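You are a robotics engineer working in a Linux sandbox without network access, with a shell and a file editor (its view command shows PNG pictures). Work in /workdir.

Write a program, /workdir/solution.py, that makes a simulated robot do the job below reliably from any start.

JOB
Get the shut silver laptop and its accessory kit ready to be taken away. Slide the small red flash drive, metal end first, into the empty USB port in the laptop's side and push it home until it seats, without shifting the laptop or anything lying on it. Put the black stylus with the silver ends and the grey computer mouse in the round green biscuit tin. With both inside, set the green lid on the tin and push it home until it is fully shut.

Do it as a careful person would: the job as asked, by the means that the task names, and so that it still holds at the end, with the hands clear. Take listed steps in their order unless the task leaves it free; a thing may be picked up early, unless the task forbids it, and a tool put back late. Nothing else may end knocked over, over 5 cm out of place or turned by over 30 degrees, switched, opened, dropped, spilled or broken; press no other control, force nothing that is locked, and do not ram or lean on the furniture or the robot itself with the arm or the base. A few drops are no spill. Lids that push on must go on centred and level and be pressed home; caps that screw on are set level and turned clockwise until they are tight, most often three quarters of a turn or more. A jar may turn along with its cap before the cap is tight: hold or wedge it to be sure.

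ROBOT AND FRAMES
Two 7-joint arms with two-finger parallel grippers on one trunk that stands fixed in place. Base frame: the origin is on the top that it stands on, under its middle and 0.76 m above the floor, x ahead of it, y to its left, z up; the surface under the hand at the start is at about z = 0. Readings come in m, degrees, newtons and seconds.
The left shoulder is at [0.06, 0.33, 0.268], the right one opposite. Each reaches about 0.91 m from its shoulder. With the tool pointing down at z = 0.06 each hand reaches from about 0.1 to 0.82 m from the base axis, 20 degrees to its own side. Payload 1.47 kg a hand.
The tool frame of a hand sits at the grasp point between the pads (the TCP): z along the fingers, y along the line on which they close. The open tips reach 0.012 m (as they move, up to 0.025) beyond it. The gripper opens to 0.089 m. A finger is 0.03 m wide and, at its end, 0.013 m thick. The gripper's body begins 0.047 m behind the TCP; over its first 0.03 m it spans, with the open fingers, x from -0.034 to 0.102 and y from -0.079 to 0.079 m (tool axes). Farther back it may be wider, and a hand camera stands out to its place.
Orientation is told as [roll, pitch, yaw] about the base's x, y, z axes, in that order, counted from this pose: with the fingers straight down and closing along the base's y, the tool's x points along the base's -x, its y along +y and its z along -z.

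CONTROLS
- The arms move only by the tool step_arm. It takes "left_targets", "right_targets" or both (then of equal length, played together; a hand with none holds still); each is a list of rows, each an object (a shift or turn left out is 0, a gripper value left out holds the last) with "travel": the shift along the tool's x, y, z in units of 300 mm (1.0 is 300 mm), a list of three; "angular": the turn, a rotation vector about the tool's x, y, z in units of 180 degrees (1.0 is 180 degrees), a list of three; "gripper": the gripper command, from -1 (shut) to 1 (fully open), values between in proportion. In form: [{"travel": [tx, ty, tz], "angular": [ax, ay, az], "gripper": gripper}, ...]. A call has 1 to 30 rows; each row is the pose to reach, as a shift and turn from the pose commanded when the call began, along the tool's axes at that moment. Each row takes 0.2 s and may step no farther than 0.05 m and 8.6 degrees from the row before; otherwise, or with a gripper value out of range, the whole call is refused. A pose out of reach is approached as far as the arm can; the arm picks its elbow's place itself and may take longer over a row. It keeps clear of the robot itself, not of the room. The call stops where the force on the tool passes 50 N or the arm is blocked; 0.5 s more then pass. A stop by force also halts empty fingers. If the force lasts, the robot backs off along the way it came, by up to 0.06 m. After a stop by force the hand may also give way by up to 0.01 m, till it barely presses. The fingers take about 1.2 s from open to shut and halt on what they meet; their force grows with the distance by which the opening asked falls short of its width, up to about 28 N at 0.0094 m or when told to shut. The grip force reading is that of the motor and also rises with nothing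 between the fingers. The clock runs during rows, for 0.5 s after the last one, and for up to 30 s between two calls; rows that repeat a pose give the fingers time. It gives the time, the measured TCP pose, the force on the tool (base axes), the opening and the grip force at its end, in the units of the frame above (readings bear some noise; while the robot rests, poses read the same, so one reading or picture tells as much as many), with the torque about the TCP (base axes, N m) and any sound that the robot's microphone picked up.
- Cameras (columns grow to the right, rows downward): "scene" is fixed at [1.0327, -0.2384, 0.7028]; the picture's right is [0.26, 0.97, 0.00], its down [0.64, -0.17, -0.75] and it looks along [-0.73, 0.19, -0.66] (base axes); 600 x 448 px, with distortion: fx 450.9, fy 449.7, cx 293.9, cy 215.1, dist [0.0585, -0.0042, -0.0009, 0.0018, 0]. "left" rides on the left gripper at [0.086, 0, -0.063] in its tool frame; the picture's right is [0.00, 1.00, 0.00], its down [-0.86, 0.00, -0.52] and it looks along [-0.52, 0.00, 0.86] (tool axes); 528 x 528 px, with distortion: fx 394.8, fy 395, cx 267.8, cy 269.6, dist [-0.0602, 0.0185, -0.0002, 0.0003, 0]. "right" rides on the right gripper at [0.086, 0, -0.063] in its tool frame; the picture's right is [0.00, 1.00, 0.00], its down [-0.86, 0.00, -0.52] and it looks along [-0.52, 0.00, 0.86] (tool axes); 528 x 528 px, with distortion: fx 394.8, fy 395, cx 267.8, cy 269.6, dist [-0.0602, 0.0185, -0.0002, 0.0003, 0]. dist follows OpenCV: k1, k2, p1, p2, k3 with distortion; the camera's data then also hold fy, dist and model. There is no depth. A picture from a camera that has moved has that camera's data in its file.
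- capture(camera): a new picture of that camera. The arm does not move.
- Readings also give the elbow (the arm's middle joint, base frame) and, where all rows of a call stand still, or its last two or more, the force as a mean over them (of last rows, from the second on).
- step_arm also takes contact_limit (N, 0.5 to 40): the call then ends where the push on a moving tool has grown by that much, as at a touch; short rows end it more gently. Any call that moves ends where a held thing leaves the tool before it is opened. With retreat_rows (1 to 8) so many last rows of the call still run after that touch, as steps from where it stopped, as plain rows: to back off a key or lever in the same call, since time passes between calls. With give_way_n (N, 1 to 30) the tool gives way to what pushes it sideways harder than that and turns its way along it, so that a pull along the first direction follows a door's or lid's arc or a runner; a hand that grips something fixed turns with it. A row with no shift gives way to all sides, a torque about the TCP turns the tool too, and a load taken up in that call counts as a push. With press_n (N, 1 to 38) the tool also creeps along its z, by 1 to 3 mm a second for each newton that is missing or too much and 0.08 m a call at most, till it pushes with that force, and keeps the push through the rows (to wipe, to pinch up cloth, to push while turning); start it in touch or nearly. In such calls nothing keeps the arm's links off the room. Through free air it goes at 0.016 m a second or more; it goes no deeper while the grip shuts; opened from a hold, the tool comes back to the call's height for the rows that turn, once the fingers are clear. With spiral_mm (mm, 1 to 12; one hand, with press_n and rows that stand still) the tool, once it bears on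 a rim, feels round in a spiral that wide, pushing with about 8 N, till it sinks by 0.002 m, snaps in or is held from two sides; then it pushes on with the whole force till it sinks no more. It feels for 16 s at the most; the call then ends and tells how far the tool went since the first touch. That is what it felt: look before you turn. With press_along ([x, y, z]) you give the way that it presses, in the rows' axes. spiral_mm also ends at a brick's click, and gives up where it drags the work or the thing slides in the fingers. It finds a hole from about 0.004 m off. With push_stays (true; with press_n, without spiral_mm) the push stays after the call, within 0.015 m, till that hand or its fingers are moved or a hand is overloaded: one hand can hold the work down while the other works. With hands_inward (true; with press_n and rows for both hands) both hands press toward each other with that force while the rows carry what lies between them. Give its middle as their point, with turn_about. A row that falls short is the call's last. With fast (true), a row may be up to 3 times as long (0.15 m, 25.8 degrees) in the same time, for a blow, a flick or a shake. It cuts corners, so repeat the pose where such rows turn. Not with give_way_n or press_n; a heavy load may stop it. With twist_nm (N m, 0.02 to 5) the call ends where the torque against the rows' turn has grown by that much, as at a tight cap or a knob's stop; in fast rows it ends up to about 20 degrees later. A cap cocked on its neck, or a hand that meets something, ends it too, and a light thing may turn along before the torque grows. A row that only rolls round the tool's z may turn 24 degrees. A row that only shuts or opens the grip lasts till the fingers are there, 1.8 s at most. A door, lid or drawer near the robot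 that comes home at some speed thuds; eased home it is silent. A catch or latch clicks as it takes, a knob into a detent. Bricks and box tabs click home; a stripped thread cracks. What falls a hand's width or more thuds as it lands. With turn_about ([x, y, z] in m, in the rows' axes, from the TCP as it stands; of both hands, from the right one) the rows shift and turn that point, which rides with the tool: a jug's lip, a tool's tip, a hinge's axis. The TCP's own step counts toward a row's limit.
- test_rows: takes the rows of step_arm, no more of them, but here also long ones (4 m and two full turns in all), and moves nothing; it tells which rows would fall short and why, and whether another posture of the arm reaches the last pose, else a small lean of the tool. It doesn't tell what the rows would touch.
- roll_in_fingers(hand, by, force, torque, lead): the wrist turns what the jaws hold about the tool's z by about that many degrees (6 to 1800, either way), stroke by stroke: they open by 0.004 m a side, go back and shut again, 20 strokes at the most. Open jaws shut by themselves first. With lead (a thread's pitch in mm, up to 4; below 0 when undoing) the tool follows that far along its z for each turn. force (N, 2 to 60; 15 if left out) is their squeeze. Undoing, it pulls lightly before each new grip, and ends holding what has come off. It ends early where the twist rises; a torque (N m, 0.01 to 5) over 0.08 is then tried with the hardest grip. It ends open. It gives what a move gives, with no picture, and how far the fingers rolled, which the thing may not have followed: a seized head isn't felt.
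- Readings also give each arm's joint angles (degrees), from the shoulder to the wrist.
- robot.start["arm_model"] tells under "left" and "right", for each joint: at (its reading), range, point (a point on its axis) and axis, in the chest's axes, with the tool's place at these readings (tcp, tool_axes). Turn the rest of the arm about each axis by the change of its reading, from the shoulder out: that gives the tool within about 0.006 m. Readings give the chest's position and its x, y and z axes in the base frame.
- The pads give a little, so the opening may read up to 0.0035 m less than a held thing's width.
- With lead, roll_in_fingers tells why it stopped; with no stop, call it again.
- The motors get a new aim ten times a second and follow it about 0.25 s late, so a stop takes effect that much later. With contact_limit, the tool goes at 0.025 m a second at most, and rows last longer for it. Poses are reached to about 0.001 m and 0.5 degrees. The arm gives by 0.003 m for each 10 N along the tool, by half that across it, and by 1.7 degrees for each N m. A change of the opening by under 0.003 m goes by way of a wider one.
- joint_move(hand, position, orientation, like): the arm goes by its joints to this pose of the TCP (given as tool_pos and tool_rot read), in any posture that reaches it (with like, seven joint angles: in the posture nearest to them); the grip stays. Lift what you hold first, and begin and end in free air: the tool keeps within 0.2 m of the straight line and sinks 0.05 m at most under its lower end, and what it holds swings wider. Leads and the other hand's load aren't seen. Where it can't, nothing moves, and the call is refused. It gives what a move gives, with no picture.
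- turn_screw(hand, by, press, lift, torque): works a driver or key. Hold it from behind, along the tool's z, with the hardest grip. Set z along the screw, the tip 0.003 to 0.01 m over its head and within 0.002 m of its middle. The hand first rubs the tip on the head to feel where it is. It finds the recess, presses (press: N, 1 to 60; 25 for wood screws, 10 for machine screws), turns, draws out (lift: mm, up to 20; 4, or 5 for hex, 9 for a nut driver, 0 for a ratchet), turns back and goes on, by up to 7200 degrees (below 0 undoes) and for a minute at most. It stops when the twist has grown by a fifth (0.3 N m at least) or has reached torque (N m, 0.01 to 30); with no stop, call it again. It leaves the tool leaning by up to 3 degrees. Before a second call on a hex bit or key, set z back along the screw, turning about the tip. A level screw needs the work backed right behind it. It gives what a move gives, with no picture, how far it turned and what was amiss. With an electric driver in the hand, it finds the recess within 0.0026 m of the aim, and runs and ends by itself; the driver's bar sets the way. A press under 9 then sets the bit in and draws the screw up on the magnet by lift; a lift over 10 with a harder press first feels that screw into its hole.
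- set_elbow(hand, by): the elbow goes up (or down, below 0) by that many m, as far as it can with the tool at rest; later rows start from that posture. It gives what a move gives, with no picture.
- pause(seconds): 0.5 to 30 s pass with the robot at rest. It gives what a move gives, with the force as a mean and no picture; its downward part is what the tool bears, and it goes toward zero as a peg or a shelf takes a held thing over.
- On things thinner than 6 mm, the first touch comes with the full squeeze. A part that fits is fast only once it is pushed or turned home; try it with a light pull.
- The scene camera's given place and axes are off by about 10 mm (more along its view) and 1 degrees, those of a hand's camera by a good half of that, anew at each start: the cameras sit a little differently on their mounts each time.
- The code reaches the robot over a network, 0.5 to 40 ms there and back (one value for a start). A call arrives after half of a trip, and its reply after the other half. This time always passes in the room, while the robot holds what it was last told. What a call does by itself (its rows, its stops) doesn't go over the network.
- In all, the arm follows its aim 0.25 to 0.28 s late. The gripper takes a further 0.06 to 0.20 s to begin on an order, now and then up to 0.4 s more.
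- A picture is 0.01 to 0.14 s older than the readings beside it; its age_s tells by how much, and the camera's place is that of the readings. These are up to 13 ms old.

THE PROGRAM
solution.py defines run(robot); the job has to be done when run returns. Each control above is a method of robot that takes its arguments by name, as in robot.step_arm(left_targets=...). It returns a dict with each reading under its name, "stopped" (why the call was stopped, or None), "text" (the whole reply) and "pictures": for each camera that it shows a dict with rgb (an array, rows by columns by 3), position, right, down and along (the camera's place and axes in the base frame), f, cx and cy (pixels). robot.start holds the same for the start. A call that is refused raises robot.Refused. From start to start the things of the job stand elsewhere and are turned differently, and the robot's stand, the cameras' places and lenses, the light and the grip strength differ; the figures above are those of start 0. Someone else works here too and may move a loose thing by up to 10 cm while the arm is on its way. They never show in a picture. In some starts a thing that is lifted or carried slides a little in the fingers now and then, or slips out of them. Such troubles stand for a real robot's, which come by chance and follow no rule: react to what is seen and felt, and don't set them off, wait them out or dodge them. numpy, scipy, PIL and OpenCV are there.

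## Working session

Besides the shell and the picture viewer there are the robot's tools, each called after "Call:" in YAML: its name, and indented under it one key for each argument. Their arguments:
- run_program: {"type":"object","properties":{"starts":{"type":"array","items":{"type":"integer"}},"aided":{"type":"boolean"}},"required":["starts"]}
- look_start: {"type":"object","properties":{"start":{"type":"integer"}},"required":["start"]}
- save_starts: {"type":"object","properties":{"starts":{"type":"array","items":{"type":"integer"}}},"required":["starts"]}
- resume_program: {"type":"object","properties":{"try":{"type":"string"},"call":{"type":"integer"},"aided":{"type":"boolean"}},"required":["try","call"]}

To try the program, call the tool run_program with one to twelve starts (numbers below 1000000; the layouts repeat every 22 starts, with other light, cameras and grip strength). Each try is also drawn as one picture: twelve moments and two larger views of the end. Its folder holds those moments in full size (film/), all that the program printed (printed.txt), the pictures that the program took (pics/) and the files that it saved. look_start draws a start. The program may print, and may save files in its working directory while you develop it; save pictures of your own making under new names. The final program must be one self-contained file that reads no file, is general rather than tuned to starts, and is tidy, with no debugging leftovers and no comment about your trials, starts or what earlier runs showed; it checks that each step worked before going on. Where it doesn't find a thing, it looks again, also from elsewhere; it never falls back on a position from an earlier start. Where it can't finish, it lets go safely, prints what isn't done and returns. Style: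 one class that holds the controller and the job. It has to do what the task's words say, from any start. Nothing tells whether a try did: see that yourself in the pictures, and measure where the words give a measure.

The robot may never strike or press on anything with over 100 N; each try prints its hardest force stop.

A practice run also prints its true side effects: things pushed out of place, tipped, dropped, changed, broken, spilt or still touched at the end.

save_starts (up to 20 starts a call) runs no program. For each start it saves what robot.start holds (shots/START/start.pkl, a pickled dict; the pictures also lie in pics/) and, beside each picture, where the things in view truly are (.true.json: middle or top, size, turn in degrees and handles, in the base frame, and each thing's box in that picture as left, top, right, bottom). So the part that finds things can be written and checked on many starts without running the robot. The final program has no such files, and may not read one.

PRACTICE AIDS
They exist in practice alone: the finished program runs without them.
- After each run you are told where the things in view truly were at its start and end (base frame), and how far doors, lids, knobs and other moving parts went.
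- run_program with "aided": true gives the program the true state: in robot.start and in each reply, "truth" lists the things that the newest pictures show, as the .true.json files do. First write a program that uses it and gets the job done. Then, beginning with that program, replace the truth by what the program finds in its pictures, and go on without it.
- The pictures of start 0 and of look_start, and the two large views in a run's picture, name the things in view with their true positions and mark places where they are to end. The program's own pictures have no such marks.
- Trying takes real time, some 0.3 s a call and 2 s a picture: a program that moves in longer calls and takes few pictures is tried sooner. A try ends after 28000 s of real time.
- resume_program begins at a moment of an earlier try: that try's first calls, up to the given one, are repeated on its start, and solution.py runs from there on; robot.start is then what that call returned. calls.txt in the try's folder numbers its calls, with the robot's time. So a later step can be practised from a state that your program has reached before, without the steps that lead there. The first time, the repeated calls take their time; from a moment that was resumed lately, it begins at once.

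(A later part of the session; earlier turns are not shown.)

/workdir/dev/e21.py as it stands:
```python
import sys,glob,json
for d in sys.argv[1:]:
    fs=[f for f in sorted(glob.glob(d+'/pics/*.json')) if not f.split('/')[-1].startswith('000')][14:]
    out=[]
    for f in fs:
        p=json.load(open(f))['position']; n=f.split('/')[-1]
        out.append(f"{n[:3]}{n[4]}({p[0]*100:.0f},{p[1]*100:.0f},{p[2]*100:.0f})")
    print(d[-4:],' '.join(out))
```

```bash
cd /workdir; cat dev/sheet.py; cat dev/e20.py; cat dev/long.py; ls runs/086_start1428; head -5 runs/086_start1428/calls.txt
```

```text
import sys,glob,cv2,numpy as np
d=sys.argv[1]; ims=[]
for n in sys.argv[2:]:
    f=glob.glob(f'{d}/pics/{int(n):03d}_*.png')[0]
    im=cv2.resize(cv2.imread(f),(400,400),interpolation=cv2.INTER_AREA); cv2.putText(im,f.split('/')[-1][:-4],(4,18),0,0.6,(0,255,255),2); ims.append(im)
while len(ims)%4: ims.append(np.zeros_like(ims[0]))
cv2.imwrite('/workdir/dev/s_'+d[-4:]+'.png',np.vstack([np.hstack(ims[i:i+4]) for i in range(0,len(ims),4)]))
# the last view into the open tin, and the end of each try
import sys,glob,json,cv2,numpy as np
def grey_share(f):
    im=cv2.imread(f); h,s,v=cv2.split(cv2.cvtColor(im,cv2.COLOR_BGR2HSV))
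    return ((s<125)&(v>60)&(im[...,2]>=im[...,1]))[110:300,170:360].mean()
a,b=[],[]
for d in sorted(glob.glob(sys.argv[1])):
    fs=[f for f in sorted(glob.glob(d+'/pics/*.png')) if 'scene' not in f]
    f=next(f for f in fs[-4::-1] if grey_share(f)>0.5)
    im=cv2.imread(f)[50:370,104:424].copy(); cv2.putText(im,d[-4:]+' '+f.split('/')[-1][:3],(4,16),0,0.55,(0,255,255),2); a.append(im)
    im=cv2.imread(sorted(glob.glob(d+'/film/*.png'))[-1]); im=cv2.resize(im,(480,358),interpolation=cv2.INTER_AREA); cv2.putText(im,d[-4:],(4,16),0,0.55,(0,255,255),2); b.append(im)
for ims,out in ((a,'m.png'),(b,'m2.png')):
    while len(ims)%4: ims.append(np.zeros_like(ims[0]))
    cv2.imwrite('/workdir/dev/'+out,np.vstack([np.hstack(ims[i:i+4]) for i in range(0,len(ims),4)]))
import sys,glob
for d in sorted(glob.glob(sys.argv[1])):
    L=[l.split() for l in open(d+'/calls.txt')]
    t=[float(l[1]) for l in L]
    print(d[-4:],len(glob.glob(d+'/pics/*.png')),[(L[i][0],round(t[i]-t[i-1],1)) for i in range(1,len(L)) if t[i]-t[i-1]>9 and L[i][3]=='step_arm'])
calls.txt
film
film.png
pics
printed.txt
solution.py
1 4.0 s joint_move
2 9.7 s joint_move
3 10.7 s pause
4 10.7 s capture
5 13.0 s joint_move
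```

```bash
cd /workdir; for s in 1419 1420 1421 1424 1425 1428 1422; do python3 dev/e21.py runs/086_start$s; echo; done
```

```text
1419 061l(58,3,14) 068r(48,8,39) 078l(38,8,21) 083l(38,8,9) 087l(38,8,9) 094l(67,5,10) 104l(66,13,39) 111l(67,5,21) 116l(67,5,9) 119l(67,5,9) 125l(67,5,9) 136l(48,-5,39) 144l(52,-9,22) 149l(52,-9,11) 155l(25,10,24) 168r(26,18,39) 177l(10,-18,39) 183l(10,-18,39) 194l(15,-19,22) 199l(15,-19,11) 211r(26,18,39) 215r(26,3,39) 223l(14,-5,39) 228l(13,-5,39) 237l(21,-7,21) 242l(21,-6,9) 248l(26,25,23) 260r(26,18,39) 267l(28,50,39) 274l(36,55,21) 297l(26,-21,39) 304r(26,18,39) 310l(66,17,39)

1420 061r(58,-37,15) 066r(48,-33,39) 074r(38,-32,21) 079r(38,-32,9) 083r(38,-32,9) 092r(66,-35,9) 102r(31,-37,39) 110r(32,-43,22) 115r(32,-43,11) 122r(27,-20,24) 135l(21,-16,39) 142r(10,-52,39) 145r(11,-51,39) 153r(12,-61,19) 164l(39,32,38) 167l(42,13,40) 170l(66,13,43) 173l(49,24,34) 177l(44,15,33) 180l(66,41,45) 183l(46,52,41) 188r(39,-32,38) 191r(42,-13,40) 194r(66,-13,43) 197r(49,-24,34) 200r(44,-16,33) 204r(66,-41,45) 207r(46,-52,41) 213l(21,-16,39) 220r(11,-51,39) 228r(3,-44,24) 232r(3,-44,13) 242r(29,-16,25) 254l(21,-16,39) 261r(28,11,39) 268r(32,18,21) 291l(21,-16,39) 297r(66,-22,39)

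1421 061l(58,3,15) 068r(49,8,39) 078l(38,8,21) 083l(38,8,9) 087l(38,8,9) 094l(66,5,10) 102l(66,13,39) 110l(66,5,21) 115l(66,5,9) 118l(66,5,9) 124l(66,5,9) 133l(16,2,39) 141l(11,-2,22) 146l(11,-1,11) 153l(27,14,24) 166r(31,21,39) 175l(15,-21,39) 181l(15,-21,39) 192l(14,-21,25) 196l(14,-21,13) 203l(30,13,25) 215r(31,21,39) 222l(28,50,39) 229l(35,55,21) 256r(31,21,39) 262l(66,17,39)

1424 061r(58,-16,14) 068l(49,-12,39) 078r(38,-12,21) 083r(38,-12,9) 087r(38,-12,9) 096r(66,-15,10) 104r(66,-6,39) 112r(66,-15,21) 117r(66,-15,9) 120r(66,-15,9) 126r(66,-15,9) 140l(20,-25,39) 149r(16,-24,24) 154r(16,-24,12) 160r(19,8,24) 170r(25,4,39) 175l(30,-16,39) 178l(30,-16,39) 187r(38,-14,22) 192r(38,-14,11) 198r(33,0,24) 208r(25,4,39) 214r(28,31,39) 223l(37,31,21) 235r(39,-32,38) 239r(42,-13,40) 242r(66,-13,43) 245r(49,-24,34) 248r(44,-16,33) 251r(66,-41,45) 254r(46,-52,41) 260l(39,32,38) 263l(42,13,40) 266l(66,13,43) 269l(49,24,34) 273l(44,16,33) 276l(66,41,45) 279l(46,52,41) 283r(26,3,39) 289r(28,31,39) 298l(37,31,21) 319r(25,-42,39) 322r(25,4,39) 325r(66,-2,39)

1425 061l(53,-1,14) 068r(44,3,39) 078l(33,3,21) 083l(33,3,9) 086l(33,3,9) 094l(62,-0,10) 102l(61,8,39) 110l(62,0,21) 115l(62,0,9) 118l(62,0,9) 124l(61,0,10) 137l(51,-7,39) 147r(56,-2,22) 151r(56,-3,11) 158r(21,8,24) 168r(18,0,39) 175l(6,-19,39) 181l(6,-19,39) 192l(4,-22,24) 196l(4,-21,12) 205l(12,-6,25) 215r(17,1,39) 221l(23,46,39) 228l(32,51,19) 252r(17,1,39) 257l(61,12,39)

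1428 061r(58,-16,14) 068l(48,-12,39) 078r(38,-12,21) 083r(38,-12,9) 086r(38,-12,9) 095r(66,-15,9) 107l(19,-23,39) 129l(18,-23,25) 133l(18,-23,13) 140l(11,-2,24) 151l(16,2,39) 157r(46,-25,39) 160r(46,-24,39) 168r(50,-33,22) 172r(49,-33,10) 180r(22,8,24) 191l(16,2,39) 199r(28,32,39) 208l(37,31,21) 220r(39,-32,38) 224r(42,-13,40) 227r(66,-13,43) 230r(49,-24,34) 233r(44,-16,33) 236r(66,-41,45) 239r(46,-52,41) 245l(39,32,38) 248l(42,13,40) 251l(66,13,43) 254l(49,24,34) 258l(44,16,33) 261l(66,41,45) 264l(46,52,41) 267l(16,3,39) 274r(28,32,39) 283l(36,32,21) 295r(39,-32,38) 298r(42,-13,40) 302r(66,-13,43) 305r(49,-24,34) 308r(44,-16,33) 311r(66,-41,45) 314r(46,-52,41) 320l(39,32,38) 323l(42,13,40) 326l(66,13,43) 329l(49,24,34) 332l(44,16,33) 335l(66,41,45) 338l(46,52,41) 342l(16,3,39) 348r(28,32,39) 357l(37,31,21) 369r(39,-33,38) 372r(42,-13,40) 375r(66,-13,43) 379r(49,-24,34) 382r(44,-16,33) 385r(66,-41,45) 388r(46,-52,41) 393l(39,32,38) 396l(42,13,40) 399l(66,13,43) 403l(49,24,34) 406l(44,16,33) 409l(66,41,45) 412l(46,52,41) 415l(16,3,39) 421r(27,32,39) 431l(36,31,21) 451r(26,-41,39) 456l(16,3,39) 461r(66,-3,39)

1422 061r(58,-6,14) 068l(48,-2,39) 076l(38,-2,21) 081l(38,-2,9) 084l(38,-2,9) 092l(66,-5,9) 102l(38,-26,39) 111r(39,-19,22) 116r(39,-19,11) 123r(20,4,24) 134l(23,-3,39) 139l(14,-21,39) 146l(14,-21,39) 156r(13,-20,25) 160r(13,-20,13) 167r(17,2,25) 177l(23,-3,39) 181l(28,40,39) 188l(35,45,21) 212l(23,-3,39) 215l(66,7,39)
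```

```bash
cd /workdir; sed -n 1,420p solution.py
```

```text
"""Plugs the flash drive into the laptop, packs stylus and mouse into the tin and shuts the tin.

A pose of a hand is [x, y, z, yaw, pitch, roll] in m and degrees; at yaw 0 the fingers point down with the
camera behind them on the robot's side, and a positive pitch raises the camera. The place of a thing on the
desk is [x, y, yaw of its long axis].
"""
from collections import namedtuple
from contextlib import suppress
from itertools import combinations, product

import cv2
import numpy as np
from scipy import ndimage
from scipy.optimize import differential_evolution, least_squares
from scipy.spatial.transform import Rotation

HANDS = ("left", "right")
OTHER = {"left": "right", "right": "left"}
SIDE = {"left": 1, "right": -1}
DOWN = np.diag([-1.0, 1.0, -1.0])
UP = np.array([0.0, 0.0, 1.0])
OPEN = 0.0888

# Heights of the TCP for moves by the joints, for carrying, and for the look before going down.
CRUISE, CARRY, LOW = 0.27, 0.165, 0.145

PORT_HEIGHT = 0.0093
PLUG_LENGTH = 0.012
TIN_FLOOR = 0.004
LID_TOP = 0.017
LID_RISE = 0.071
COLUMN_RADIUS = 0.095
POST_RADIUS = 0.075

# A thing's outline (half length, half width, corner radius, heights of its lower and upper edge), the tones that
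# fill it, that must not surround it and that end at its edge, the cell size of the search and the score it needs.
Shape = namedtuple("Shape", "length width corner low high fill surround edge cell sure")
SHAPES = {
    "tin": Shape(0.0978, 0.0978, 0.0978, 0.0845, 0.0845, "grey", "grey", "grey", 0.004, 0.15),
    "lid": Shape(0.0995, 0.0995, 0.0995, 0.0055, 0.0155, "green", "green", "green", 0.004, 0.2),
    "laptop": Shape(0.1625, 0.1135, 0.01, 0.007, 0.014, "neutral", "any", "neutral", 0.005, 0.2),
    "mouse": Shape(0.056, 0.0315, 0.03, 0.01, 0.02, "grey", "any", "grey", 0.005, 0.4),
    "stylus": Shape(0.061, 0.0047, 0.002, 0.0045, 0.0045, "black", "any", "neutral", 0.002, 0.36),
    "drive": Shape(0.020, 0.0075, 0.001, 0.001, 0.007, "red", "any", "red", 0.002, 0.36),
}
THINGS = tuple(SHAPES)
SHAPES["plugged drive"] = SHAPES["drive"]._replace(low=0.0068, high=0.0128)
SHAPES["shut lid"] = SHAPES["lid"]._replace(low=0.0055 + LID_RISE, high=0.0155 + LID_RISE)
SHAPES["tipped mouse"] = SHAPES["mouse"]._replace(width=0.017, corner=0.016, low=0.03, high=0.03, cell=0.004)
SHAPES["spare stylus"] = SHAPES["stylus"]._replace(fill="red", edge="any")

# Points along and across a thing that it fills one way round and not the other: the mouse's wide end, the flat
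# underside of a mouse on its side, and the barrel near a stylus's tip.
TELLTALES = {
    "mouse": list(product([0.022], np.r_[-0.036:-0.022:8j, 0.022:0.036:8j])),
    "tipped mouse": list(product((-0.05, -0.044, 0.044, 0.05), (0.006, 0.009, 0.012))),
    "spare stylus": list(product((0.034, 0.038, 0.042), (-0.002, 0, 0.002))),
}

# How a thing is taken: opening on the way down, opening when held and how much that may differ (the stylus has a
# clip), height of the lowest fingertip corner, and the shifts along it, turns from its axis, pitches and rolls of
# the hand that will do, the preferred one first.
Hold = namedtuple("Hold", "opening width spread height shifts turns pitches rolls")
HOLDS = {
    "drive": Hold(0.032, 0.015, 0.0028, -0.001, [-0.013], [0], [0], [0]),
    "stylus": Hold(0.026, 0.0095, 0.005, 0.0, [0, 0.018, -0.018, 0.034, -0.034], [0, 180], [12, 0, 25, -15, 38],
                   [0, 7, -7]),
    "mouse": Hold(0.084, 0.062, 0.0085, 0.0025, [0.016, 0.008, 0, -0.012], [0, 180, 15, -15, 165, 195],
                  [12, 0, 25, -12, 35], [0, 10, -10]),
    "lid": Hold(0.046, 0.021, 0.0035, 0.019, [0], range(0, 360, 30), [0, -12, 12, -24], [0]),
}
HOLDS["spare stylus"] = HOLDS["stylus"]

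# What is being carried: by which hand, its name, and the pose at which it was taken.
Load = namedtuple("Load", "hand name taken")


class Job:
    def __init__(self, robot):
        self.robot = robot
        self.state = robot.start
        self.shoulder = {h: np.array(robot.start["arm_model"][h]["point"][0][:2]) for h in HANDS}
        self.mount = {h: np.zeros(6) for h in HANDS}
        self.wood = {}
        self.views = []
        self.places = {}
        self.load = None
        self.snapped = False
        self.dropped = False
        self.tin_drawn = False
        self.packed = np.zeros((0, 3))

    # ---------------------------------------------------------------- geometry

    @staticmethod
    def wrap(angle, period=360.0):
        return (angle + period / 2) % period - period / 2

    @staticmethod
    def axes(pose):
        """The tool's axes in the base frame, as columns."""
        return DOWN @ Rotation.from_euler("ZYX", np.asarray(pose[3:]) * [-1, 1, 1], degrees=True).as_matrix()

    @staticmethod
    def posed(position, axes):
        """The pose that has these tool axes."""
        return np.r_[position, Rotation.from_matrix(DOWN @ axes).as_euler("ZYX", degrees=True) * [-1, 1, 1]]

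    @staticmethod
    def flat(yaw):
        """Level axes that are turned by yaw, as rows."""
        return Rotation.from_euler("z", -yaw, degrees=True).as_matrix()

    def spot(self, place, local):
        """Base coordinates of points that are given along, across and above a place."""
        return np.asarray(local) @ self.flat(place[2]) + [place[0], place[1], 0.0]

    def carried(self, pose, start, end):
        """What becomes of a hand's pose when it takes a thing from one place to another."""
        offset = (pose[:3] - [*start[:2], 0]) @ self.flat(start[2]).T
        return np.r_[self.spot(end, offset), pose[3] + end[2] - start[2], pose[4:]]

    @staticmethod
    def outside(shape, along, across):
        """Signed distance from a shape's outline."""
        a = np.abs(along) - shape.length + shape.corner
        b = np.abs(across) - shape.width + shape.corner
        return np.hypot(np.maximum(a, 0), np.maximum(b, 0)) + np.minimum(np.maximum(a, b), 0) - shape.corner

    @staticmethod
    def outline(shape, count=160):
        """Evenly spaced points on a shape's outline, and their outward normals."""
        angle = np.radians(np.arange(361.0) + 0.01)
        normal = np.column_stack([np.cos(angle), np.sin(angle)])
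        ring = np.sign(normal) * [shape.length - shape.corner, shape.width - shape.corner] + shape.corner * normal
        run = np.r_[0, np.cumsum(np.linalg.norm(np.diff(ring, axis=0), axis=1))]
        at = np.linspace(0, run[-1], count, endpoint=False)
        angle = np.interp(at, run, angle)
        return (np.column_stack([np.interp(at, run, ring[:, 0]), np.interp(at, run, ring[:, 1]), 0 * at]),
                np.column_stack([np.cos(angle), np.sin(angle), 0 * at]))

    @staticmethod
    def tip(width):
        """How far the fingertips reach beyond the TCP at an opening."""
        return np.sqrt(0.055 ** 2 - (width / 2 - 0.009) ** 2) - 0.0296

    def gripper(self, width):
        """The hand at an opening as boxes in the tool frame, the four of the fingers first."""
        pad, tip = width / 2, self.tip(width)
        boxes = []
        for side in (1, -1):
            boxes.append([(-0.015, 0.015), (side * pad, side * (pad + 0.013)), (tip - 0.035, tip)])
            boxes.append([(-0.017, 0.017), (side * pad, side * (pad + 0.032)), (-0.047, tip - 0.035)])
        span = max(0.055, pad + 0.0345)
        return boxes + [[(-0.034, 0.034), (-span, span), (-0.077, -0.047)],
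                        [(0.034, 0.102), (-0.023, 0.023), (-0.095, -0.047)],
                        [(-0.06, 0.04), (-0.06, 0.06), (-0.15, -0.077)]]

    def hull(self, width, margin=0.0):
        """Points through the hand at an opening, in the tool frame."""
        spans = ([np.linspace(min(s) - margin, max(s) + margin, int(np.ptp(s) / 0.02) + 2) for s in box]
                 for box in self.gripper(width))
        return np.concatenate([list(product(*span)) for span in spans])

    @staticmethod
    def tin_gap(points):
        """How far points that are counted from the tin's foot lie outside its wall and above its rim."""
        return np.linalg.norm(points[..., :2], axis=-1) - SHAPES["tin"].length, points[..., 2] - SHAPES["tin"].high

    # ---------------------------------------------------------------- pictures

    def camera(self, view, mount=None):
        """Place and axes of the camera that took a view, corrected for how it sits on its mount."""
        mount = self.mount[view["hand"]] if mount is None else mount
        lens = np.column_stack([view[key] for key in ("right", "down", "along")])
        return view["position"] + lens @ mount[3:], lens @ Rotation.from_rotvec(mount[:3]).as_matrix()

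    def project(self, view, points):
        origin, lens = self.camera(view)
        local = (points - origin) @ lens
        x, y = (local[..., k] / np.maximum(local[..., 2], 1e-3) for k in (0, 1))
        k1, k2, p1, p2, k3 = view["dist"]
        r = np.minimum(x * x + y * y, 1.5)
        gain = 1 + r * (k1 + r * (k2 + r * k3))
        return (view["cx"] + view["f"] * (x * gain + 2 * p1 * x * y + p2 * (r + 2 * x * x)),
                view["cy"] + view["fy"] * (y * gain + 2 * p2 * x * y + p1 * (r + 2 * y * y)))

    def unhidden(self, view):
        """Mask of the pixels that the hand's own fingers leave free."""
        if "mask" not in view:
            mask = np.ones(view["rgb"].shape[:2], np.uint8)
            for box in self.gripper(view["width"])[:4]:
                corners = view["pose"][:3] + np.array(list(product(*box))) @ self.axes(view["pose"]).T
                pixels = np.column_stack(self.project(view, corners)).astype(np.int32)
                cv2.fillConvexPoly(mask, cv2.convexHull(pixels), 0)
            view["mask"] = cv2.erode(mask, np.ones((9, 9), np.uint8)) > 0
        return view["mask"]

    def colours(self, view, points):
        """Red, green and blue at a two-dimensional array of points; NaN where they are not in view."""
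        u, v = (np.clip(c, -9, 9999).astype(np.float32) for c in self.project(view, points))
        image = np.where(self.unhidden(view)[..., None], view["rgb"] + np.float32(3), np.float32("nan"))
        return np.moveaxis(cv2.remap(image, u, v, cv2.INTER_LINEAR, borderValue=(np.nan,) * 3), -1, 0)

    def tone(self, view, points, name):
        """How well the colour at each point suits a tone, 0 to 1. Colours are judged against the desk's wood."""
        def over(value, limit, soft):
            return np.clip((value - limit) / soft + 0.5, 0, 1)

        red, green, blue = self.colours(view, points)
        wood = self.wood[view["hand"]]
        tint, cool, light = np.log(green / red * wood[0] / wood[1]), blue / green, green / wood[1]
        if name == "wood":
            return over(-tint, -0.22, 0.05) * over(-cool, -0.48, 0.05)
        if name == "green":
            return over(tint, 0.55, 0.3) * over(-cool, -0.74, 0.1)
        if name == "grey":
            return over(tint, 0.29, 0.2) * over(cool, 0.55, 0.25) * over(-tint, -0.72, 0.1) * over(light, 0.4, 0.2)
        shades = {
            "red": over(cool - tint, 0.82, 0.2) * over(-tint, -0.12, 0.1),
            "black": over(tint, 0.1, 0.1) * over(cool, 0.5, 0.1) * over(-cool, -1.05, 0.1) * over(-light, -0.75, 0.2),
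        }
        shades["neutral"] = np.maximum(shades["black"], over(tint, 0.27, 0.12))
        shades["any"] = np.maximum(shades["neutral"], shades["red"])
        return shades[name]

    def calibrate(self):
        """Learns the wood's colour and the cameras' mounts from the grain that several views share."""
        sift = cv2.SIFT_create(1500, contrastThreshold=0.008, edgeThreshold=15)
        marks, samples = [], {hand: [] for hand in HANDS}
        for number, view in enumerate(self.views):
            hue, saturation, value = cv2.split(cv2.cvtColor(view["rgb"], cv2.COLOR_RGB2HSV))
            wood = cv2.medianBlur(((hue < 25) & (saturation > 130) & (value > 40)).astype(np.uint8), 5)
            wood = cv2.erode(wood, np.ones((9, 9), np.uint8))
            samples[view["hand"]].append(view["rgb"][wood > 0][::16])
            keys, codes = sift.detectAndCompute(cv2.cvtColor(view["rgb"], cv2.COLOR_RGB2GRAY), wood)
            if keys:
                matrix = np.array([[view["f"], 0, view["cx"]], [0, view["fy"], view["cy"]], [0, 0, 1]])
                pixels = np.array([[key.pt] for key in keys]) - 0.25
                rays = np.insert(cv2.undistortPoints(pixels, matrix, np.array(view["dist"]))[:, 0], 2, 1, axis=1)
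                origin, lens = self.camera(view)
                ways = rays @ lens.T
                marks.append((number, rays, codes / 512, origin - ways * origin[2] / ways[:, 2:]))
        self.wood = {hand: np.median(np.concatenate(samples[hand]), axis=0) + 3 for hand in HANDS}
        pairs = []
        for (i, rays_i, codes_i, desk_i), (j, rays_j, codes_j, desk_j) in combinations(marks, 2):
            likeness = codes_i @ codes_j.T
            best = likeness.argmax(axis=1)
            good = (likeness.max(axis=1) > 0.9) & (np.linalg.norm(desk_i - desk_j[best], axis=1) < 0.035)
            pairs.append((np.full(good.sum(), i), np.full(good.sum(), j), rays_i[good], rays_j[best[good]]))
        i, j, rays_i, rays_j = (np.concatenate(part) for part in zip(*pairs))

        def misfit(mounts):
            cameras = [self.camera(view, mounts.reshape(2, 6)[HANDS.index(view["hand"])]) for view in self.views]
            origins, lenses = (np.array(part) for part in zip(*cameras))
            ways = np.einsum("nij,nj->ni", lenses[i], rays_i)
            seen = np.einsum("nji,nj->ni", lenses[j], origins[i] - ways * origins[i, 2:] / ways[:, 2:] - origins[j])
            return np.r_[400 * (seen[:, :2] / seen[:, 2:] - rays_j[:, :2]).ravel(), 30 * mounts]

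        mounts = np.zeros(12)
        for scale in (5.0, 2.0, 0.8):
            mounts = least_squares(misfit, mounts, loss="cauchy", f_scale=scale, x_scale=0.01).x
        self.mount = dict(zip(HANDS, mounts.reshape(2, 6)))

    # ---------------------------------------------------------------- finding things

    def chart(self, views, points, tone):
        """A tone at the points, averaged over views with the steepest and nearest counting most."""
        total = weight = 1e-12
        for view in views:
            value = self.tone(view, points, tone)
            ray = points - self.camera(view)[0]
            share = np.isfinite(value) * ray[..., 2] ** 4 / np.einsum("...i,...i", ray, ray) ** 3
            total, weight = total + share * np.nan_to_num(value), weight + share
        return np.where(weight > 1e-9, total / weight, np.nan)

    @staticmethod
    def cover(chart, stencil):
        """The mean of a chart under a stencil that is laid on each cell; what is off the chart counts as nothing."""
        return cv2.filter2D(chart, -1, stencil / stencil.sum(), borderType=cv2.BORDER_CONSTANT)

    def search(self, name, views, near=None):
        """The likeliest places of a thing, best first: it fills its shape and stands out from what is round it."""
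        shape = SHAPES[name]
        cell, border = shape.cell, 0.012
        if near is None:
            xs, ys = np.arange(-0.14, 0.85, cell), np.arange(-0.8, 0.8, cell)
        else:
            xs, ys = (np.arange(c - 0.14 - shape.length, c + 0.14 + shape.length, cell) for c in near[:2])
        grid = np.stack(np.meshgrid(xs, ys, [shape.high], indexing="ij"), axis=-1)[:, :, 0]
        fill, surround = (np.nan_to_num(self.chart(views, grid, tone), nan=0.3).astype(np.float32)
                          for tone in (shape.fill, shape.surround))
        reach = int((np.hypot(shape.length, shape.width) + border) / cell) + 2
        offsets = np.moveaxis(np.mgrid[-reach:reach + 1, -reach:reach + 1], 0, -1) * cell
        yaws = [0.0] if shape.length == shape.width else np.arange(0.0, 180.0, 5.0)
        best, best_yaw = np.full(fill.shape, -1.0), np.zeros(fill.shape)
        for yaw in yaws:
            along, across = np.moveaxis(offsets @ self.flat(yaw)[:2, :2].T, -1, 0)
            distance = self.outside(shape, along, across)
            inner = (distance < -0.0015) & (np.abs(along) < (0.036 if "stylus" in name else 1))
            outer = (distance > 0.003) & (distance < border)
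            score = self.cover(fill, inner) * self.cover(1 - surround, outer) ** 2
            best, best_yaw = np.maximum(best, score), np.where(score > best, yaw, best_yaw)
        peaks = np.argwhere((best == ndimage.maximum_filter(best, int(0.08 / cell))) & (best > 0.2))
        found = [(best[a, b], np.array([xs[a], ys[b], best_yaw[a, b]])) for a, b in peaks]
        return sorted(found, key=lambda item: -item[0])[:5]

    def edges(self, view, points, normals, span, tone):
        """Where a tone ends along each normal (NaN if it does not), and which of the points are in view."""
        steps = np.linspace(-span, span, 41)
        profile = self.tone(view, points[:, None] + normals[:, None] * steps[:, None], tone)
        seen = np.isfinite(profile).all(axis=1)
        fall = np.nan_to_num(-np.diff(profile, axis=1))
        strength = ndimage.convolve1d(fall, np.ones(19), axis=1, mode="constant")
        window = np.abs(np.arange(40) - strength.argmax(axis=1)[:, None]) <= 9
        drop = np.maximum(fall, 0) * window + 1e-9
        shift = drop @ (steps[1:] + steps[:-1]) / 2 / drop.sum(axis=1)
        return np.where(strength.max(axis=1) > 0.5, shift, np.nan), seen

    def trace(self, shape, view, place):
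        """Fits a shape's outline to the edges in a view: its place, how much of what shows agrees, and which points."""
        points, normals = self.outline(shape)
        place = np.array(place, float)
        for span in shape.cell * np.array([4.0, 2.0, 1.0]):
            facing = normals @ self.flat(place[2])
            rim = self.spot(place, points)
            rim[:, 2] = np.where(np.einsum("ni,ni->n", facing, self.camera(view)[0] - rim) > 0, shape.low, shape.high)
            shift, seen = self.edges(view, rim, facing, span, shape.edge)
            found = seen & np.isfinite(shift)
            if found.mean() < 0.15:
                return place, 0.0, found
            design = np.column_stack([facing[:, :2], np.cross(points, normals)[:, 2], np.ones(len(points))])[found]
            fit = least_squares(lambda x: np.r_[design @ x - shift[found], x * [0.1, 0.1, 0.003, 2]], np.zeros(4),
                                loss="cauchy", f_scale=span / 5, x_scale=[1e-3, 1e-3, 1e-2, 1e-3]).x
            place += [fit[0], fit[1], np.degrees(fit[2])]
        agree = found.copy()
        agree[found] = np.abs(design @ fit - shift[found]) < 0.6 * span
        return place, agree.sum() / max(seen.sum(), 0.55 * len(points)), agree

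    def locate(self, name, views, near=None, strictness=1.0):
        """Notes where the views show a thing, if they do. Only near a known place will a part of its outline do."""
        shape = SHAPES[name]
        guesses = self.search(name, views, near)
        if near is not None:
            scores = [score for score, at in guesses if np.linalg.norm(at[:2] - near[:2]) < 0.02]
            guesses.append((max([0.62] + scores), near))
        best = needed = strictness * shape.sure
        for score, guess in guesses:
            traces = [self.trace(shape, view, guess) for view in views]
            traces = sorted((t for t in traces if t[1] > 0.45), key=lambda t: -t[1])[:3]
            if not traces:
                continue
            place = np.median([t[0] for t in traces], axis=0)
            if near is not None:
                place[2] = near[2] + self.wrap(place[2] - near[2], 180.0)
            if name == "drive":
                ends = self.spot(place, list(product((0.026, -0.026), (-0.003, 0, 0.003), [0.005]))).reshape(2, 3, 3)
                metal = np.nan_to_num(self.chart(views, ends, "grey")).mean(axis=1)
                place[2] += 180.0 * metal.argmax()
                score *= metal.max() > 0.3
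            support = np.any([t[2] for t in traces], axis=0).mean() if near is None else traces[0][1]
            if score * support > best:
                best, self.places[name] = score * support, place
        return best > needed

    def orient(self, name, views):
        """Turns a thing's place round if its telltale points are then filled better."""
        points = np.insert(TELLTALES[name], 2, SHAPES[name].high, axis=1)
        places = self.places[name] + [[0, 0, 0], [0, 0, 180.0]]
        fill = self.chart(views, np.array([self.spot(place, points) for place in places]), SHAPES[name].fill)
        self.places[name] = places[np.nan_to_num(fill).sum(axis=1).argmax()]

    def on_its_back(self, views):
        """Whether the mouse is in the views, and its dark wheel in none of them."""
        spots = product((-0.032, -0.024, 0.024, 0.032), np.linspace(-0.009, 0.009, 7), (-0.01, 0, 0.01))
        points = self.spot(self.places["mouse"], [[along, across + aside, 0.033] for along, across, aside in spots])
        light = np.concatenate([self.colours(view, points.reshape(-1, 3, 3)).sum(axis=0) for view in views])
        contrast = light[:, 1] / light[:, ::2].min(axis=1)
        return np.isfinite(contrast).any() and np.nanmin(contrast) > 0.85

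    def fallen_lid(self, views):
        """Fits the lid to the green in the views however it lies, notes its place and gives its height and axes."""
        shape = SHAPES["lid"]
        rings = np.concatenate([self.outline(shape, 24)[0] * scale for scale in (0.5, 0.9, 0.98, 1.03, 1.08, 1.2)])
        rings[:, 2] = (shape.low + shape.high) / 2

        def tilted(guesses):
            return Rotation.from_rotvec(np.insert(guesses[3:], 2, 0, axis=0).T).as_matrix()

        def misfit(guesses):
            points = guesses[:3].T[:, None] + np.einsum("sij,nj->sni", tilted(guesses), rings)
            inner, outer = np.split(np.nan_to_num(self.chart(views, points, "green"), nan=0.3), 2, axis=1)
            return inner.mean(axis=1) * (outer.mean(axis=1) - 1)

        bounds = [(c - 0.25, c + 0.25) for c in self.places["lid"][:2]] + [(-0.01, 0.13), (-0.9, 0.9), (-0.9, 0.9)]
        fit = differential_evolution(misfit, bounds, popsize=20, maxiter=120, tol=1e-3, seed=0, polish=False,
                                     updating="deferred", vectorized=True)
        if fit.fun > -0.6:
            return None, None
        self.places["lid"] = np.r_[fit.x[:2], 0.0]
        return fit.x[2], tilted(fit.x)

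    def port_in(self, view, side, reach):
        """The middle of a port's dark mouth within reach of a place on the laptop's side, or None."""
        cell = 0.0002
        along, up = np.arange(-reach - 0.008, reach + 0.008, cell), np.arange(-0.003, 0.021, cell)
        grid = self.spot(side, np.stack(np.meshgrid([0.0], along, up, indexing="ij"), axis=-1)[0])
        shade = np.log(self.colours(view, grid).sum(axis=0))

        def patch(wide, high, sideways, upward):
            size = (round(wide / cell), round(high / cell))
            mean = ndimage.uniform_filter(np.nan_to_num(shade), size) / np.maximum(
                ndimage.uniform_filter(np.isfinite(shade) * 1.0, size), 1e-6)
            return ndimage.shift(mean, (-sideways / cell, -upward / cell), order=1)

        mouth = np.maximum.reduce([patch(0.004, 0.003, k, 0) for k in (-0.0036, 0, 0.0036)])
        frame = np.minimum.reduce([patch(0.001, 0.003, k, 0) for k in (-0.007, 0.007)]
                                  + [patch(0.010, 0.001, 0, k) for k in (-0.0034, 0.0034)])
        score = np.where(np.isfinite(shade) & (np.abs(up - PORT_HEIGHT) < 0.004), frame - mouth, 0)
        a, b = np.unravel_index(score.argmax(), score.shape)
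```

```bash
cd /workdir; sed -n 420,850p solution.py
```

```text
        a, b = np.unravel_index(score.argmax(), score.shape)
        if score[a, b] < 0.5:
            return None
        labels = ndimage.label(score > 0.7 * score[a, b])[0]
        origin = self.camera(view)[0]
        ray = grid[labels == labels[a, b]].mean(axis=0) - origin
        return np.r_[(origin + ray * (PORT_HEIGHT - origin[2]) / ray[2])[:2], side[2]]

    def drive_in_hand(self, view, front):
        """How far ahead and aside of a point in the tool frame the held drive's red body ends; NaN if not seen."""
        axes, half = self.axes(view["pose"]), SHAPES["drive"].width
        unmasked = dict(view, mask=np.True_)

        def edge(offset, normal, span):
            line = front + offset + np.linspace(-0.003, 0.003, 9)[:, None] * np.cross(normal, UP)
            shifts = self.edges(unmasked, view["pose"][:3] + line @ axes.T, np.tile(axes @ normal, (9, 1)), span, "red")
            return np.nanmedian(shifts[0]) if np.isfinite(shifts[0]).any() else np.nan

        sides = [edge([0.005, sign * half, 0], [0, sign, 0], 0.0025) for sign in (1, -1)]
        return edge([0, 0, 0], [-1, 0, 0], 0.007), (sides[0] - sides[1]) / 2

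    def in_tin(self, name, view):
        """Whether a thing's outline shows on the smooth floor of the tin; if so, the room it takes is noted."""
        shape, cell = SHAPES[name], 0.001
        offsets = np.moveaxis(np.mgrid[-100:101, -100:101], 0, -1) * cell
        floor = np.insert(offsets + self.places["tin"][:2], 2, TIN_FLOOR + shape.low, axis=2)
        slope = ndimage.gaussian_gradient_magnitude(np.log(self.colours(view, floor).sum(axis=0)), 1.0)
        marks = (slope > (0.07 if name == "stylus" else 0.045)) & (np.linalg.norm(offsets, axis=2) < 0.088)
        marks = ndimage.binary_dilation(marks, iterations=2) * 1.0
        found = []
        for yaw in np.arange(0.0, 180.0, 4.0):
            ring = np.abs(self.outside(shape, *np.moveaxis(offsets @ self.flat(yaw)[:2, :2].T, -1, 0))) < cell
            share = self.cover(marks, ring)
            found.append((share.max(), [*offsets.reshape(-1, 2)[share.argmax()], yaw]))
        share, place = max(found)
        if share > 0.8:
            self.packed = self.spot(place, self.outline(shape, 24)[0])
        return share > 0.8

    # ---------------------------------------------------------------- moving

    def pose(self, hand):
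        turn = Rotation.from_euler("xyz", self.state[hand + "_tool_rot"], degrees=True).as_matrix()
        return self.posed(self.state[hand + "_tool_pos"], turn @ DOWN)

    def width(self, hand):
        return self.state[hand + "_grip_width"]

    @staticmethod
    def raised(pose, height):
        return np.r_[pose[:2], height, pose[3:]]

    def polar(self, hand, point):
        """Distance and bearing of a point from a hand's shoulder."""
        dx, dy = point[:2] - self.shoulder[hand]
        return np.hypot(dx, dy), np.degrees(np.arctan2(dy, dx))

    def twist(self, hand, pose):
        """The roll of the wrist at a pose when the elbow is straight up."""
        return self.wrap(self.polar(hand, pose)[1] - pose[3] + 180.0)

    def stretch(self, hand, point):
        """How awkward a point is for an arm: too near to its shoulder, too far from it, or beside the other arm."""
        radius, clearance = self.polar(hand, point)[0], self.polar(OTHER[hand], point)[0]
        return abs(radius - 0.42) + max(20 * (0.23 - radius), 12 * (radius - 0.63), 12 * (0.245 - clearance), 0)

    def strain(self, hand, pose):
        """How far a pose is from those that the arm reaches with ease."""
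        twist = abs(self.twist(hand, pose))
        return self.stretch(hand, pose[:3] - 0.25 * self.axes(pose)[:, 2]) + twist / 900 + max(twist - 160, 0) / 30

    def intrusion(self, points):
        """How deep points lie in the room that is kept free round the arms' columns and the post between them."""
        uprights = [(column, COLUMN_RADIUS + 0.01) for column in self.shoulder.values()] + [(np.zeros(2), POST_RADIUS)]
        return max(max(radius - np.linalg.norm(points[:, :2] - axis, axis=1).min(), 0) for axis, radius in uprights)

    def divide(self, start, path, step, turn):
        poses = []
        for end in path:
            gap = end - start
            count = int(np.ceil(max(np.linalg.norm(gap[:3]) / step, np.linalg.norm(gap[3:]) / turn, 1)))
            poses += [start + gap * (k + 1) / count for k in range(count)]
            start = end
        return poses

    def rows(self, hand, poses):
        here = self.pose(hand)
        axes, turn, rows = self.axes(here), np.zeros(3), []
        for pose in poses:
            short = Rotation.from_matrix(axes.T @ self.axes(pose)).as_rotvec() / np.pi
            long = short * (1 - 2 / max(np.linalg.norm(short), 1e-9))
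            turn = long if np.linalg.norm(long - turn) < np.linalg.norm(short - turn) else short
            rows.append({"travel": ((pose[:3] - here[:3]) @ axes / 0.3).tolist(), "angular": turn.tolist()})
        return rows

    def step(self, hand, rows, **options):
        self.state = self.robot.step_arm(**{hand + "_targets": rows}, **options)
        self.snapped |= "snap" in str(self.state.get("heard"))

    def nearest(self, hand, pose):
        """The same pose, with its yaw counted the short way from the hand's."""
        yaw = self.pose(hand)[3]
        return np.r_[pose[:3], yaw + self.wrap(pose[3] - yaw), pose[4:]]

    def reaches(self, hand, path, any_posture=False):
        poses = path if any_posture else self.divide(self.pose(hand), path, 0.2, 45.0)
        try:
            text = self.robot.test_rows(**{hand + "_targets": self.rows(hand, poses)})["text"]
        except self.robot.Refused:
            return False
        return "every row is in reach" in text or (any_posture and "another posture of the arm reaches" in text)

    def follow(self, hand, path, step=0.03, **options):
        """Moves along a path; False if the hand was stopped or fell short."""
        poses = self.divide(self.pose(hand), path, step, 7.0)
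        while poses:
            lead_in = self.divide(self.pose(hand), [self.nearest(hand, poses[0])], 0.045, 8.0)
            self.step(hand, self.rows(hand, lead_in + poses[1:24]), **options)
            poses = poses[24:]
            if self.state["stopped"] or "out of reach" in self.state["text"]:
                return False
        return True

    def move(self, hand, pose, step=0.03, **options):
        return self.follow(hand, [self.nearest(hand, pose)], step, **options)

    def rise(self, hand):
        """Lifts a hand straight up, and then toward its shoulder if the arm is too short for that."""
        if self.pose(hand)[2] < CRUISE - 0.005 and not self.move(hand, self.raised(self.pose(hand), CRUISE)):
            pose = self.raised(self.pose(hand), CRUISE)
            radius = self.polar(hand, pose)[0]
            if not self.state["stopped"] and radius > 0.55:
                pose[:2] += (self.shoulder[hand] - pose[:2]) * 0.1 / radius
            self.move(hand, pose)

    def squeeze(self, hand, width):
        self.step(hand, [{"gripper": float(np.clip(2 * width / OPEN - 1, -1, 1))}] * 3)

    def grip(self, hand, width):
        if width == 0 or abs(self.width(hand) - width) > 0.003:
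            self.squeeze(hand, width)

    def aloof(self, hand, pose):
        """A pose drawn back from the other arm's shoulder, which a move by the joints might graze."""
        lack = max(0.3 - self.polar(OTHER[hand], pose)[0], 0)
        return pose + 0.7 * lack * np.array([1, SIDE[hand], 0, 0, 0, 0])

    def swing(self, hand, pose):
        """Goes by the joints, high over the desk, to the plainest posture for a pose."""
        self.rise(hand)
        start, end, side = self.aloof(hand, self.pose(hand)), self.aloof(hand, pose), SIDE[hand]
        if not np.allclose(start, self.pose(hand)):
            self.move(hand, start)
        like = [-side * self.polar(hand, end)[1], -10.0, 0.0, 110.0, 0.0, 80.0, -side * self.twist(hand, end)]
        turn = Rotation.from_matrix(self.axes(end) @ DOWN).as_euler("xyz", degrees=True)
        try:
            self.state = self.robot.joint_move(hand=hand, position=end[:3].tolist(), orientation=turn.tolist(),
                                               like=[float(angle) for angle in like])
        except self.robot.Refused:
            return False
        if self.state["stopped"] or np.allclose(end, pose):
            return not self.state["stopped"]
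        return self.reaches(hand, [self.nearest(hand, pose)]) and self.move(hand, pose)

    def park(self, hand):
        """Turns an arm out to its own side, where it is in nobody's way."""
        (x, y), side = self.shoulder[hand], SIDE[hand]
        rest = np.array([x + 0.06, y + side * 0.44, 0.34, -side * 95.0, 0, 0])
        if np.linalg.norm(self.pose(hand)[:3] - rest[:3]) > 0.02 and not self.swing(hand, rest):
            self.swing(hand, np.array([x + 0.36, y, 0.34, 180.0, 0, 0]))
            self.swing(hand, rest)

    def hover(self, hand, pose):
        """Brings a hand to a high pose with the other one out of the way."""
        self.park(OTHER[hand])
        if self.swing(hand, pose):
            return True
        x, y = self.shoulder[hand]
        return (self.reaches(hand, [pose], any_posture=True)
                and self.swing(hand, np.array([x + 0.36, y, 0.34, 180.0, 0, 0])) and self.swing(hand, pose))

    def ways(self, hand, goal, height):
        """Paths to over a goal at a height, round the arm's own foot, one for each way that the wrist can turn."""
        start = self.raised(self.pose(hand), height)
        (near, bearing), (far, heading) = self.polar(hand, start), self.polar(hand, goal)
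        sweep = heading - bearing
        joint = -SIDE[hand] * self.state[hand + "_joint angles"][6]
        twist = joint + self.wrap(self.twist(hand, start) - joint) + sweep
        turns = [self.wrap(goal[3] - start[3]) + full for full in (0, -360, 360)]
        for turn in sorted((t for t in turns if abs(twist - t) < 215), key=lambda t: abs(twist - t) + 0.15 * abs(t)):
            end = np.r_[goal[:2], height, start[3] + turn, goal[4:]]
            shares = np.linspace(0, 1, int(abs(sweep) // 15) + 2)
            way = start + shares[:, None] * (end - start)
            angles = np.radians(bearing + shares * sweep)
            way[:, :2] = self.shoulder[hand] + ((near + shares * (far - near)) * [np.cos(angles), np.sin(angles)]).T
            yield list(way)

    def carry(self, hand, goals, height=CARRY):
        """Carries what is held to over the first goal that the hand can then go down to, and returns that goal."""
        for goal in goals:
            for way in self.ways(hand, goal, height):
                if self.reaches(hand, way + [self.raised(way[-1], goal[2])]):
                    return goal if self.follow(hand, way) else None
        for goal in goals:
            if (self.reaches(hand, [goal], any_posture=True) and self.hover(hand, self.raised(goal, CRUISE))
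                    and self.reaches(hand, [self.nearest(hand, goal)])):
                return goal if self.move(hand, self.raised(goal, height)) else None
        return None

    def lower(self, hand, goal, force=3.0):
        """Goes down to a pose, slowly at the end, or till a touch repeats; tells how far above the pose it ended."""
        left = self.pose(hand)[2] - goal[2]
        for _ in range(4):
            if left < 0.012 or self.move(hand, self.raised(goal, goal[2] + 0.008), contact_limit=force):
                self.move(hand, goal, 0.0015, contact_limit=force)
            before, left = left, self.pose(hand)[2] - goal[2]
            if left < 0.004 or before - left < 0.003:
                break
        return left

    def line_up(self, hand, pose, way):
        """Goes gently to a pose, and again while the hand ends off the line that runs through it along a way."""
        for _ in range(5):
            free = self.move(hand, pose, 0.003, contact_limit=3.0)
            if not free or np.linalg.norm(np.cross((self.pose(hand) - pose)[:3], way)) < 0.0008:
                return

    def press(self, hand, way, force, **options):
        """Pushes along a way in the base frame till the hand goes no farther."""
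        self.step(hand, [{}] * 8, press_n=force, press_along=(way @ self.axes(self.pose(hand))).tolist(), **options)

    # ---------------------------------------------------------------- looking

    def look(self, hand):
        self.state = self.robot.pause(seconds=0.5)
        picture = self.robot.capture(camera=hand)["pictures"][hand]
        self.views.append(dict(picture, hand=hand, pose=self.pose(hand), width=self.width(hand)))
        return self.views[-1]

    def survey(self):
        """Looks over the desk with both hands from places all round; these views replace all earlier ones."""
        stations = [(0.40, 0.25, 0.30, 85, 10, 0), (0.33, 0.13, 0.34, 180, 0, 0), (0.60, 0.12, 0.34, 170, 20, 0),
                    (0.42, 0.26, 0.27, 180, 10, 18), (0.42, 0.24, 0.27, 265, 0, -15), (0.60, 0.42, 0.36, 190, 20, 0),
                    (0.38, 0.52, 0.34, 180, 5, 0)]
        self.views = []
        for hand in sorted(HANDS, key=lambda h: -abs(self.pose(h)[1])):
            side = SIDE[hand]
            if self.width(hand) < OPEN - 0.005:
                self.rise(hand)
                self.grip(hand, OPEN)
            for x, y, z, yaw, pitch, roll in stations:
                if self.hover(hand, np.array([x, side * y, z, -side * yaw, pitch, side * roll])):
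                    self.look(hand)
        return self.views[:]

    def vantages(self, place):
        """Hands and poses from which a camera looks steeply down on a place, the easiest first."""
        options = []
        for hand, twist, pitch in product(HANDS, range(-120, 121, 40), (24, 12, 0)):
            pose = np.array([0, 0, 0.3, self.polar(hand, place)[1] + 180.0 - twist, pitch, 0])
            lens, ray = np.array([[0.086, 0, -0.063], [-0.42, 0, 0.91]]) @ self.axes(pose).T
            pose[:2] = place[:2] - (lens - ray * (pose[2] + lens[2]) / ray[2])[:2]
            options.append((self.strain(hand, pose) - pitch / 100, hand, pose))
        return [option[1:] for option in sorted(options, key=lambda option: option[0])]

    def inspect(self, name):
        """Looks for a thing from above its last place, and then once more from another side."""
        tried = []
        for hand, pose in self.vantages(self.places[name])[:12]:
            if len(tried) < 2 and all(abs(self.wrap(pose[3] - yaw)) > 60 for yaw in tried) and self.hover(hand, pose):
                self.grip(hand, OPEN)
                if self.locate(name, [self.look(hand)], self.places[name]):
                    return True
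                tried.append(pose[3])
        return False

    def find(self, name):
        """Finds a thing afresh and returns the views that did.

        It is sought where it last was, then all over the desk, then from above wherever a single view hints at it.
        """
        if name in self.places and self.inspect(name):
            return self.views[-1:]
        earlier = self.views[-2:]
        if self.locate(name, self.survey()):
            return self.views[:]
        for view in earlier + self.views:
            if self.locate(name, [view], None, 0.55) and self.inspect(name) and self.locate(name, self.views[-1:]):
                return self.views[-1:]
        raise RuntimeError(f"the {name} was not found")

    # ---------------------------------------------------------------- taking things

    def crowding(self, name, poses, width):
        """For each pose, how much of the hand lies where no view has shown the bare desk behind it."""
        place, hull = self.places[name], self.hull(width, 0.003)
        points = np.array([pose[:3] + hull @ self.axes(pose).T for pose in poses])
        points[..., 2] = np.maximum(points[..., 2], 0.003)
        along, across, height = np.moveaxis((points - [*place[:2], 0]) @ self.flat(place[2]).T, -1, 0)
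        free = (height > 0.18) | (self.outside(SHAPES[name], along, across) < 0.004 + 0.3 * height)
        for view in self.views:
            free |= self.tone(view, points, "wood") > 0.9
        return np.sum(~free * np.interp(height, (0.02, 0.06, 0.12), (3.0, 1.0, 0.1)), axis=1)

    def grasp(self, name, style):
        """The pose that takes a thing, at its present place, in a style of (shift, turn, pitch, roll)."""
        hold, place = HOLDS[name], self.places[name]
        shift, turn, pitch, roll = style
        pose = np.array([0, 0, 0, (0 if name == "lid" else place[2]) + turn, pitch, roll], float)
        sines = np.abs(np.sin(np.radians([pitch, roll])))
        height = hold.height + sines @ [0.015, hold.width / 2 + 0.013]
        inset = 0.01 if name in ("mouse", "lid") else 0.0
        axis = self.axes(pose)[:, 2]
        pose[:3] = self.spot(place, [shift, 0, height]) - axis * self.tip(hold.width) + axis * [1, 1, 0] * inset
        return pose

    def room(self, pose, width):
        """How far the hand at a pose and an opening stays from the tin."""
        points = pose[:3] + self.hull(width) @ self.axes(pose).T
        return np.maximum(*self.tin_gap(points - [*self.places["tin"][:2], 0])).min()

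    def grasps(self, name, bound, aligned, failed):
        """Hands and styles for taking a thing to where it is bound, the best first and unlike those that failed."""
        hold = HOLDS[name]
        styles = list(product(hold.shifts, hold.turns, hold.pitches, hold.rolls))
        poses = [self.grasp(name, style) for style in styles]
        hull, options = self.hull(hold.opening), []
        for style, pose, crowding in zip(styles, poses, self.crowding(name, poses, hold.opening)):
            points, room = pose[:3] + hull @ self.axes(pose).T, self.room(pose, hold.opening)
            shift, turn, pitch, roll = style
            cost = (crowding / 12 + 500 * max(0.006 - room, 0) + 40 * self.intrusion(points)
                    + 15 * abs(shift - hold.shifts[0]) + abs(self.wrap(turn, 30 if name == "lid" else 180)) / 15
                    + abs(pitch - hold.pitches[0]) / 40 + abs(roll) / 12
                    + sum(0.3 * (turn == other[1]) * (1 + (style == other)) for other in failed))
            ending = self.carried(pose, self.places[name], bound)
            for hand in HANDS:
                later = self.strain(hand, ending) if aligned else self.stretch(hand, bound)
                options.append((cost + self.strain(hand, pose) + later, hand, style))
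        return [option[1:] for option in sorted(options)]

    def poise(self, hand, pose, width):
        """Hovers over a pose with the fingers at an opening; False if the hand cannot go down to it."""
        self.park(OTHER[hand])
        self.rise(hand)
        self.grip(hand, width)
        return (self.reaches(hand, [pose], any_posture=True) and self.hover(hand, self.raised(pose, CRUISE))
                and self.reaches(hand, [self.nearest(hand, pose)]))

    def approach(self, name, grasps):
        """Hovers over the first grasp that its hand can go down to, and returns that hand and the grasp's style."""
        for hand, style in grasps[:150]:
            if self.poise(hand, self.grasp(name, style), HOLDS[name].opening):
                return hand, style
        raise RuntimeError(f"the {name} is out of reach")

    def stays(self, hand, name, style, slack, strictness):
        """Looks at a thing again; True if its grasp is still within some slack of where it was thought to be."""
        before = self.grasp(name, style)
        if not self.locate(name, [self.look(hand)], self.places[name], strictness):
            return False
        shift = self.grasp(name, style) - before
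        along, across, _ = self.flat(before[3]) @ shift[:3]
        return np.hypot(along * (0.5 if "stylus" in name else 1), across) < slack and abs(self.wrap(shift[3])) < 12

    def descend(self, hand, name, style, leeway):
        """Goes down to a grasp in two stages, with a look to aim by after the first and a check after the second.

        The lid, and the mouse under a lowered camera, by then fill the view and are left to be checked by the grip.
        """
        if not (self.move(hand, self.raised(self.grasp(name, style), LOW)) and self.stays(hand, name, style, 0.015, 1.0)
                and self.lower(hand, self.grasp(name, style)) < leeway):
            return False
        place, too_near = self.places[name], name == "lid" or (name == "mouse" and style[2] < 0)
        if not too_near and not self.stays(hand, name, style, 0.2 * HOLDS[name].opening, 0.7):
            return False
        self.places[name] = place
        return True

    def holds(self, hand, name):
        return abs(self.width(hand) - HOLDS[name].width) < HOLDS[name].spread

    def take_up(self, hand, name):
        """Takes a gripped thing as the load, and draws it clear of the arms' columns, which widen above the desk."""
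        taken = self.pose(hand)
        for column in self.shoulder.values():
            place = self.places[name]
            rim = self.spot(place, self.outline(SHAPES[name])[0])[:, :2]
            lack = COLUMN_RADIUS - np.linalg.norm(rim - column, axis=1).min()
            if lack > 0:
                shift = (place[:2] - column) * lack / np.linalg.norm(place[:2] - column)
                self.move(hand, self.raised(taken, taken[2] + 0.008))
                self.move(hand, taken + [*shift, 0.014, 0, 0, 0], contact_limit=5.0)
                self.places[name] = place + [*(self.pose(hand) - taken)[:2], 0]
                taken = self.raised(self.pose(hand), taken[2])
        self.load = Load(hand, name, taken)

    def nudge(self, start, height, distance):
        """Lowers the shut fingers at a place and moves them gently along its yaw; False if they did not get down."""
        way = np.r_[self.flat(start[2])[0], 0, 0, 0]
        poses = [np.r_[start[:2], height, start[2] + turn, 0, 0] for turn in (0, 180)]
        for hand, pose in sorted(product(HANDS, poses), key=lambda option: self.strain(*option)):
            if self.poise(hand, pose, 0.0):
                down = self.lower(hand, pose) < 0.005
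                if down:
                    if not self.move(hand, pose + distance * way, 0.004, contact_limit=5.0):
                        self.move(hand, pose + distance * way, 0.004, contact_limit=5.0)
                    self.move(hand, self.pose(hand) - 0.01 * way)
                self.rise(hand)
                return down
        return False

    def make_room(self, name):
        """Draws the tin under 4 cm away from a thing that lies against it, with the fingers hooked inside."""
        dx, dy = (self.places["tin"] - self.places[name])[:2]
        away = np.r_[self.places["tin"][:2], np.degrees(np.arctan2(dy, dx))]
        self.tin_drawn = self.nudge(np.r_[self.spot(away, [0.06, 0, 0])[:2], away[2]], SHAPES["tin"].high, 0.056)

    def pick(self, name, bound, aligned=False):
        """Finds a thing and grips it so that it can be taken to where it is bound, and aligned with that if asked.

        Later tries take a new look at what stands round it, and allow for its lying on top of something flat.
        """
        failed = []
        for _ in range(7):
            if failed:
                self.survey()
                self.find("tin")
            views = self.find(name)
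            if name in TELLTALES:
                self.orient(name, views)
            hand, style = self.approach(name, self.grasps(name, bound, aligned, failed))
```

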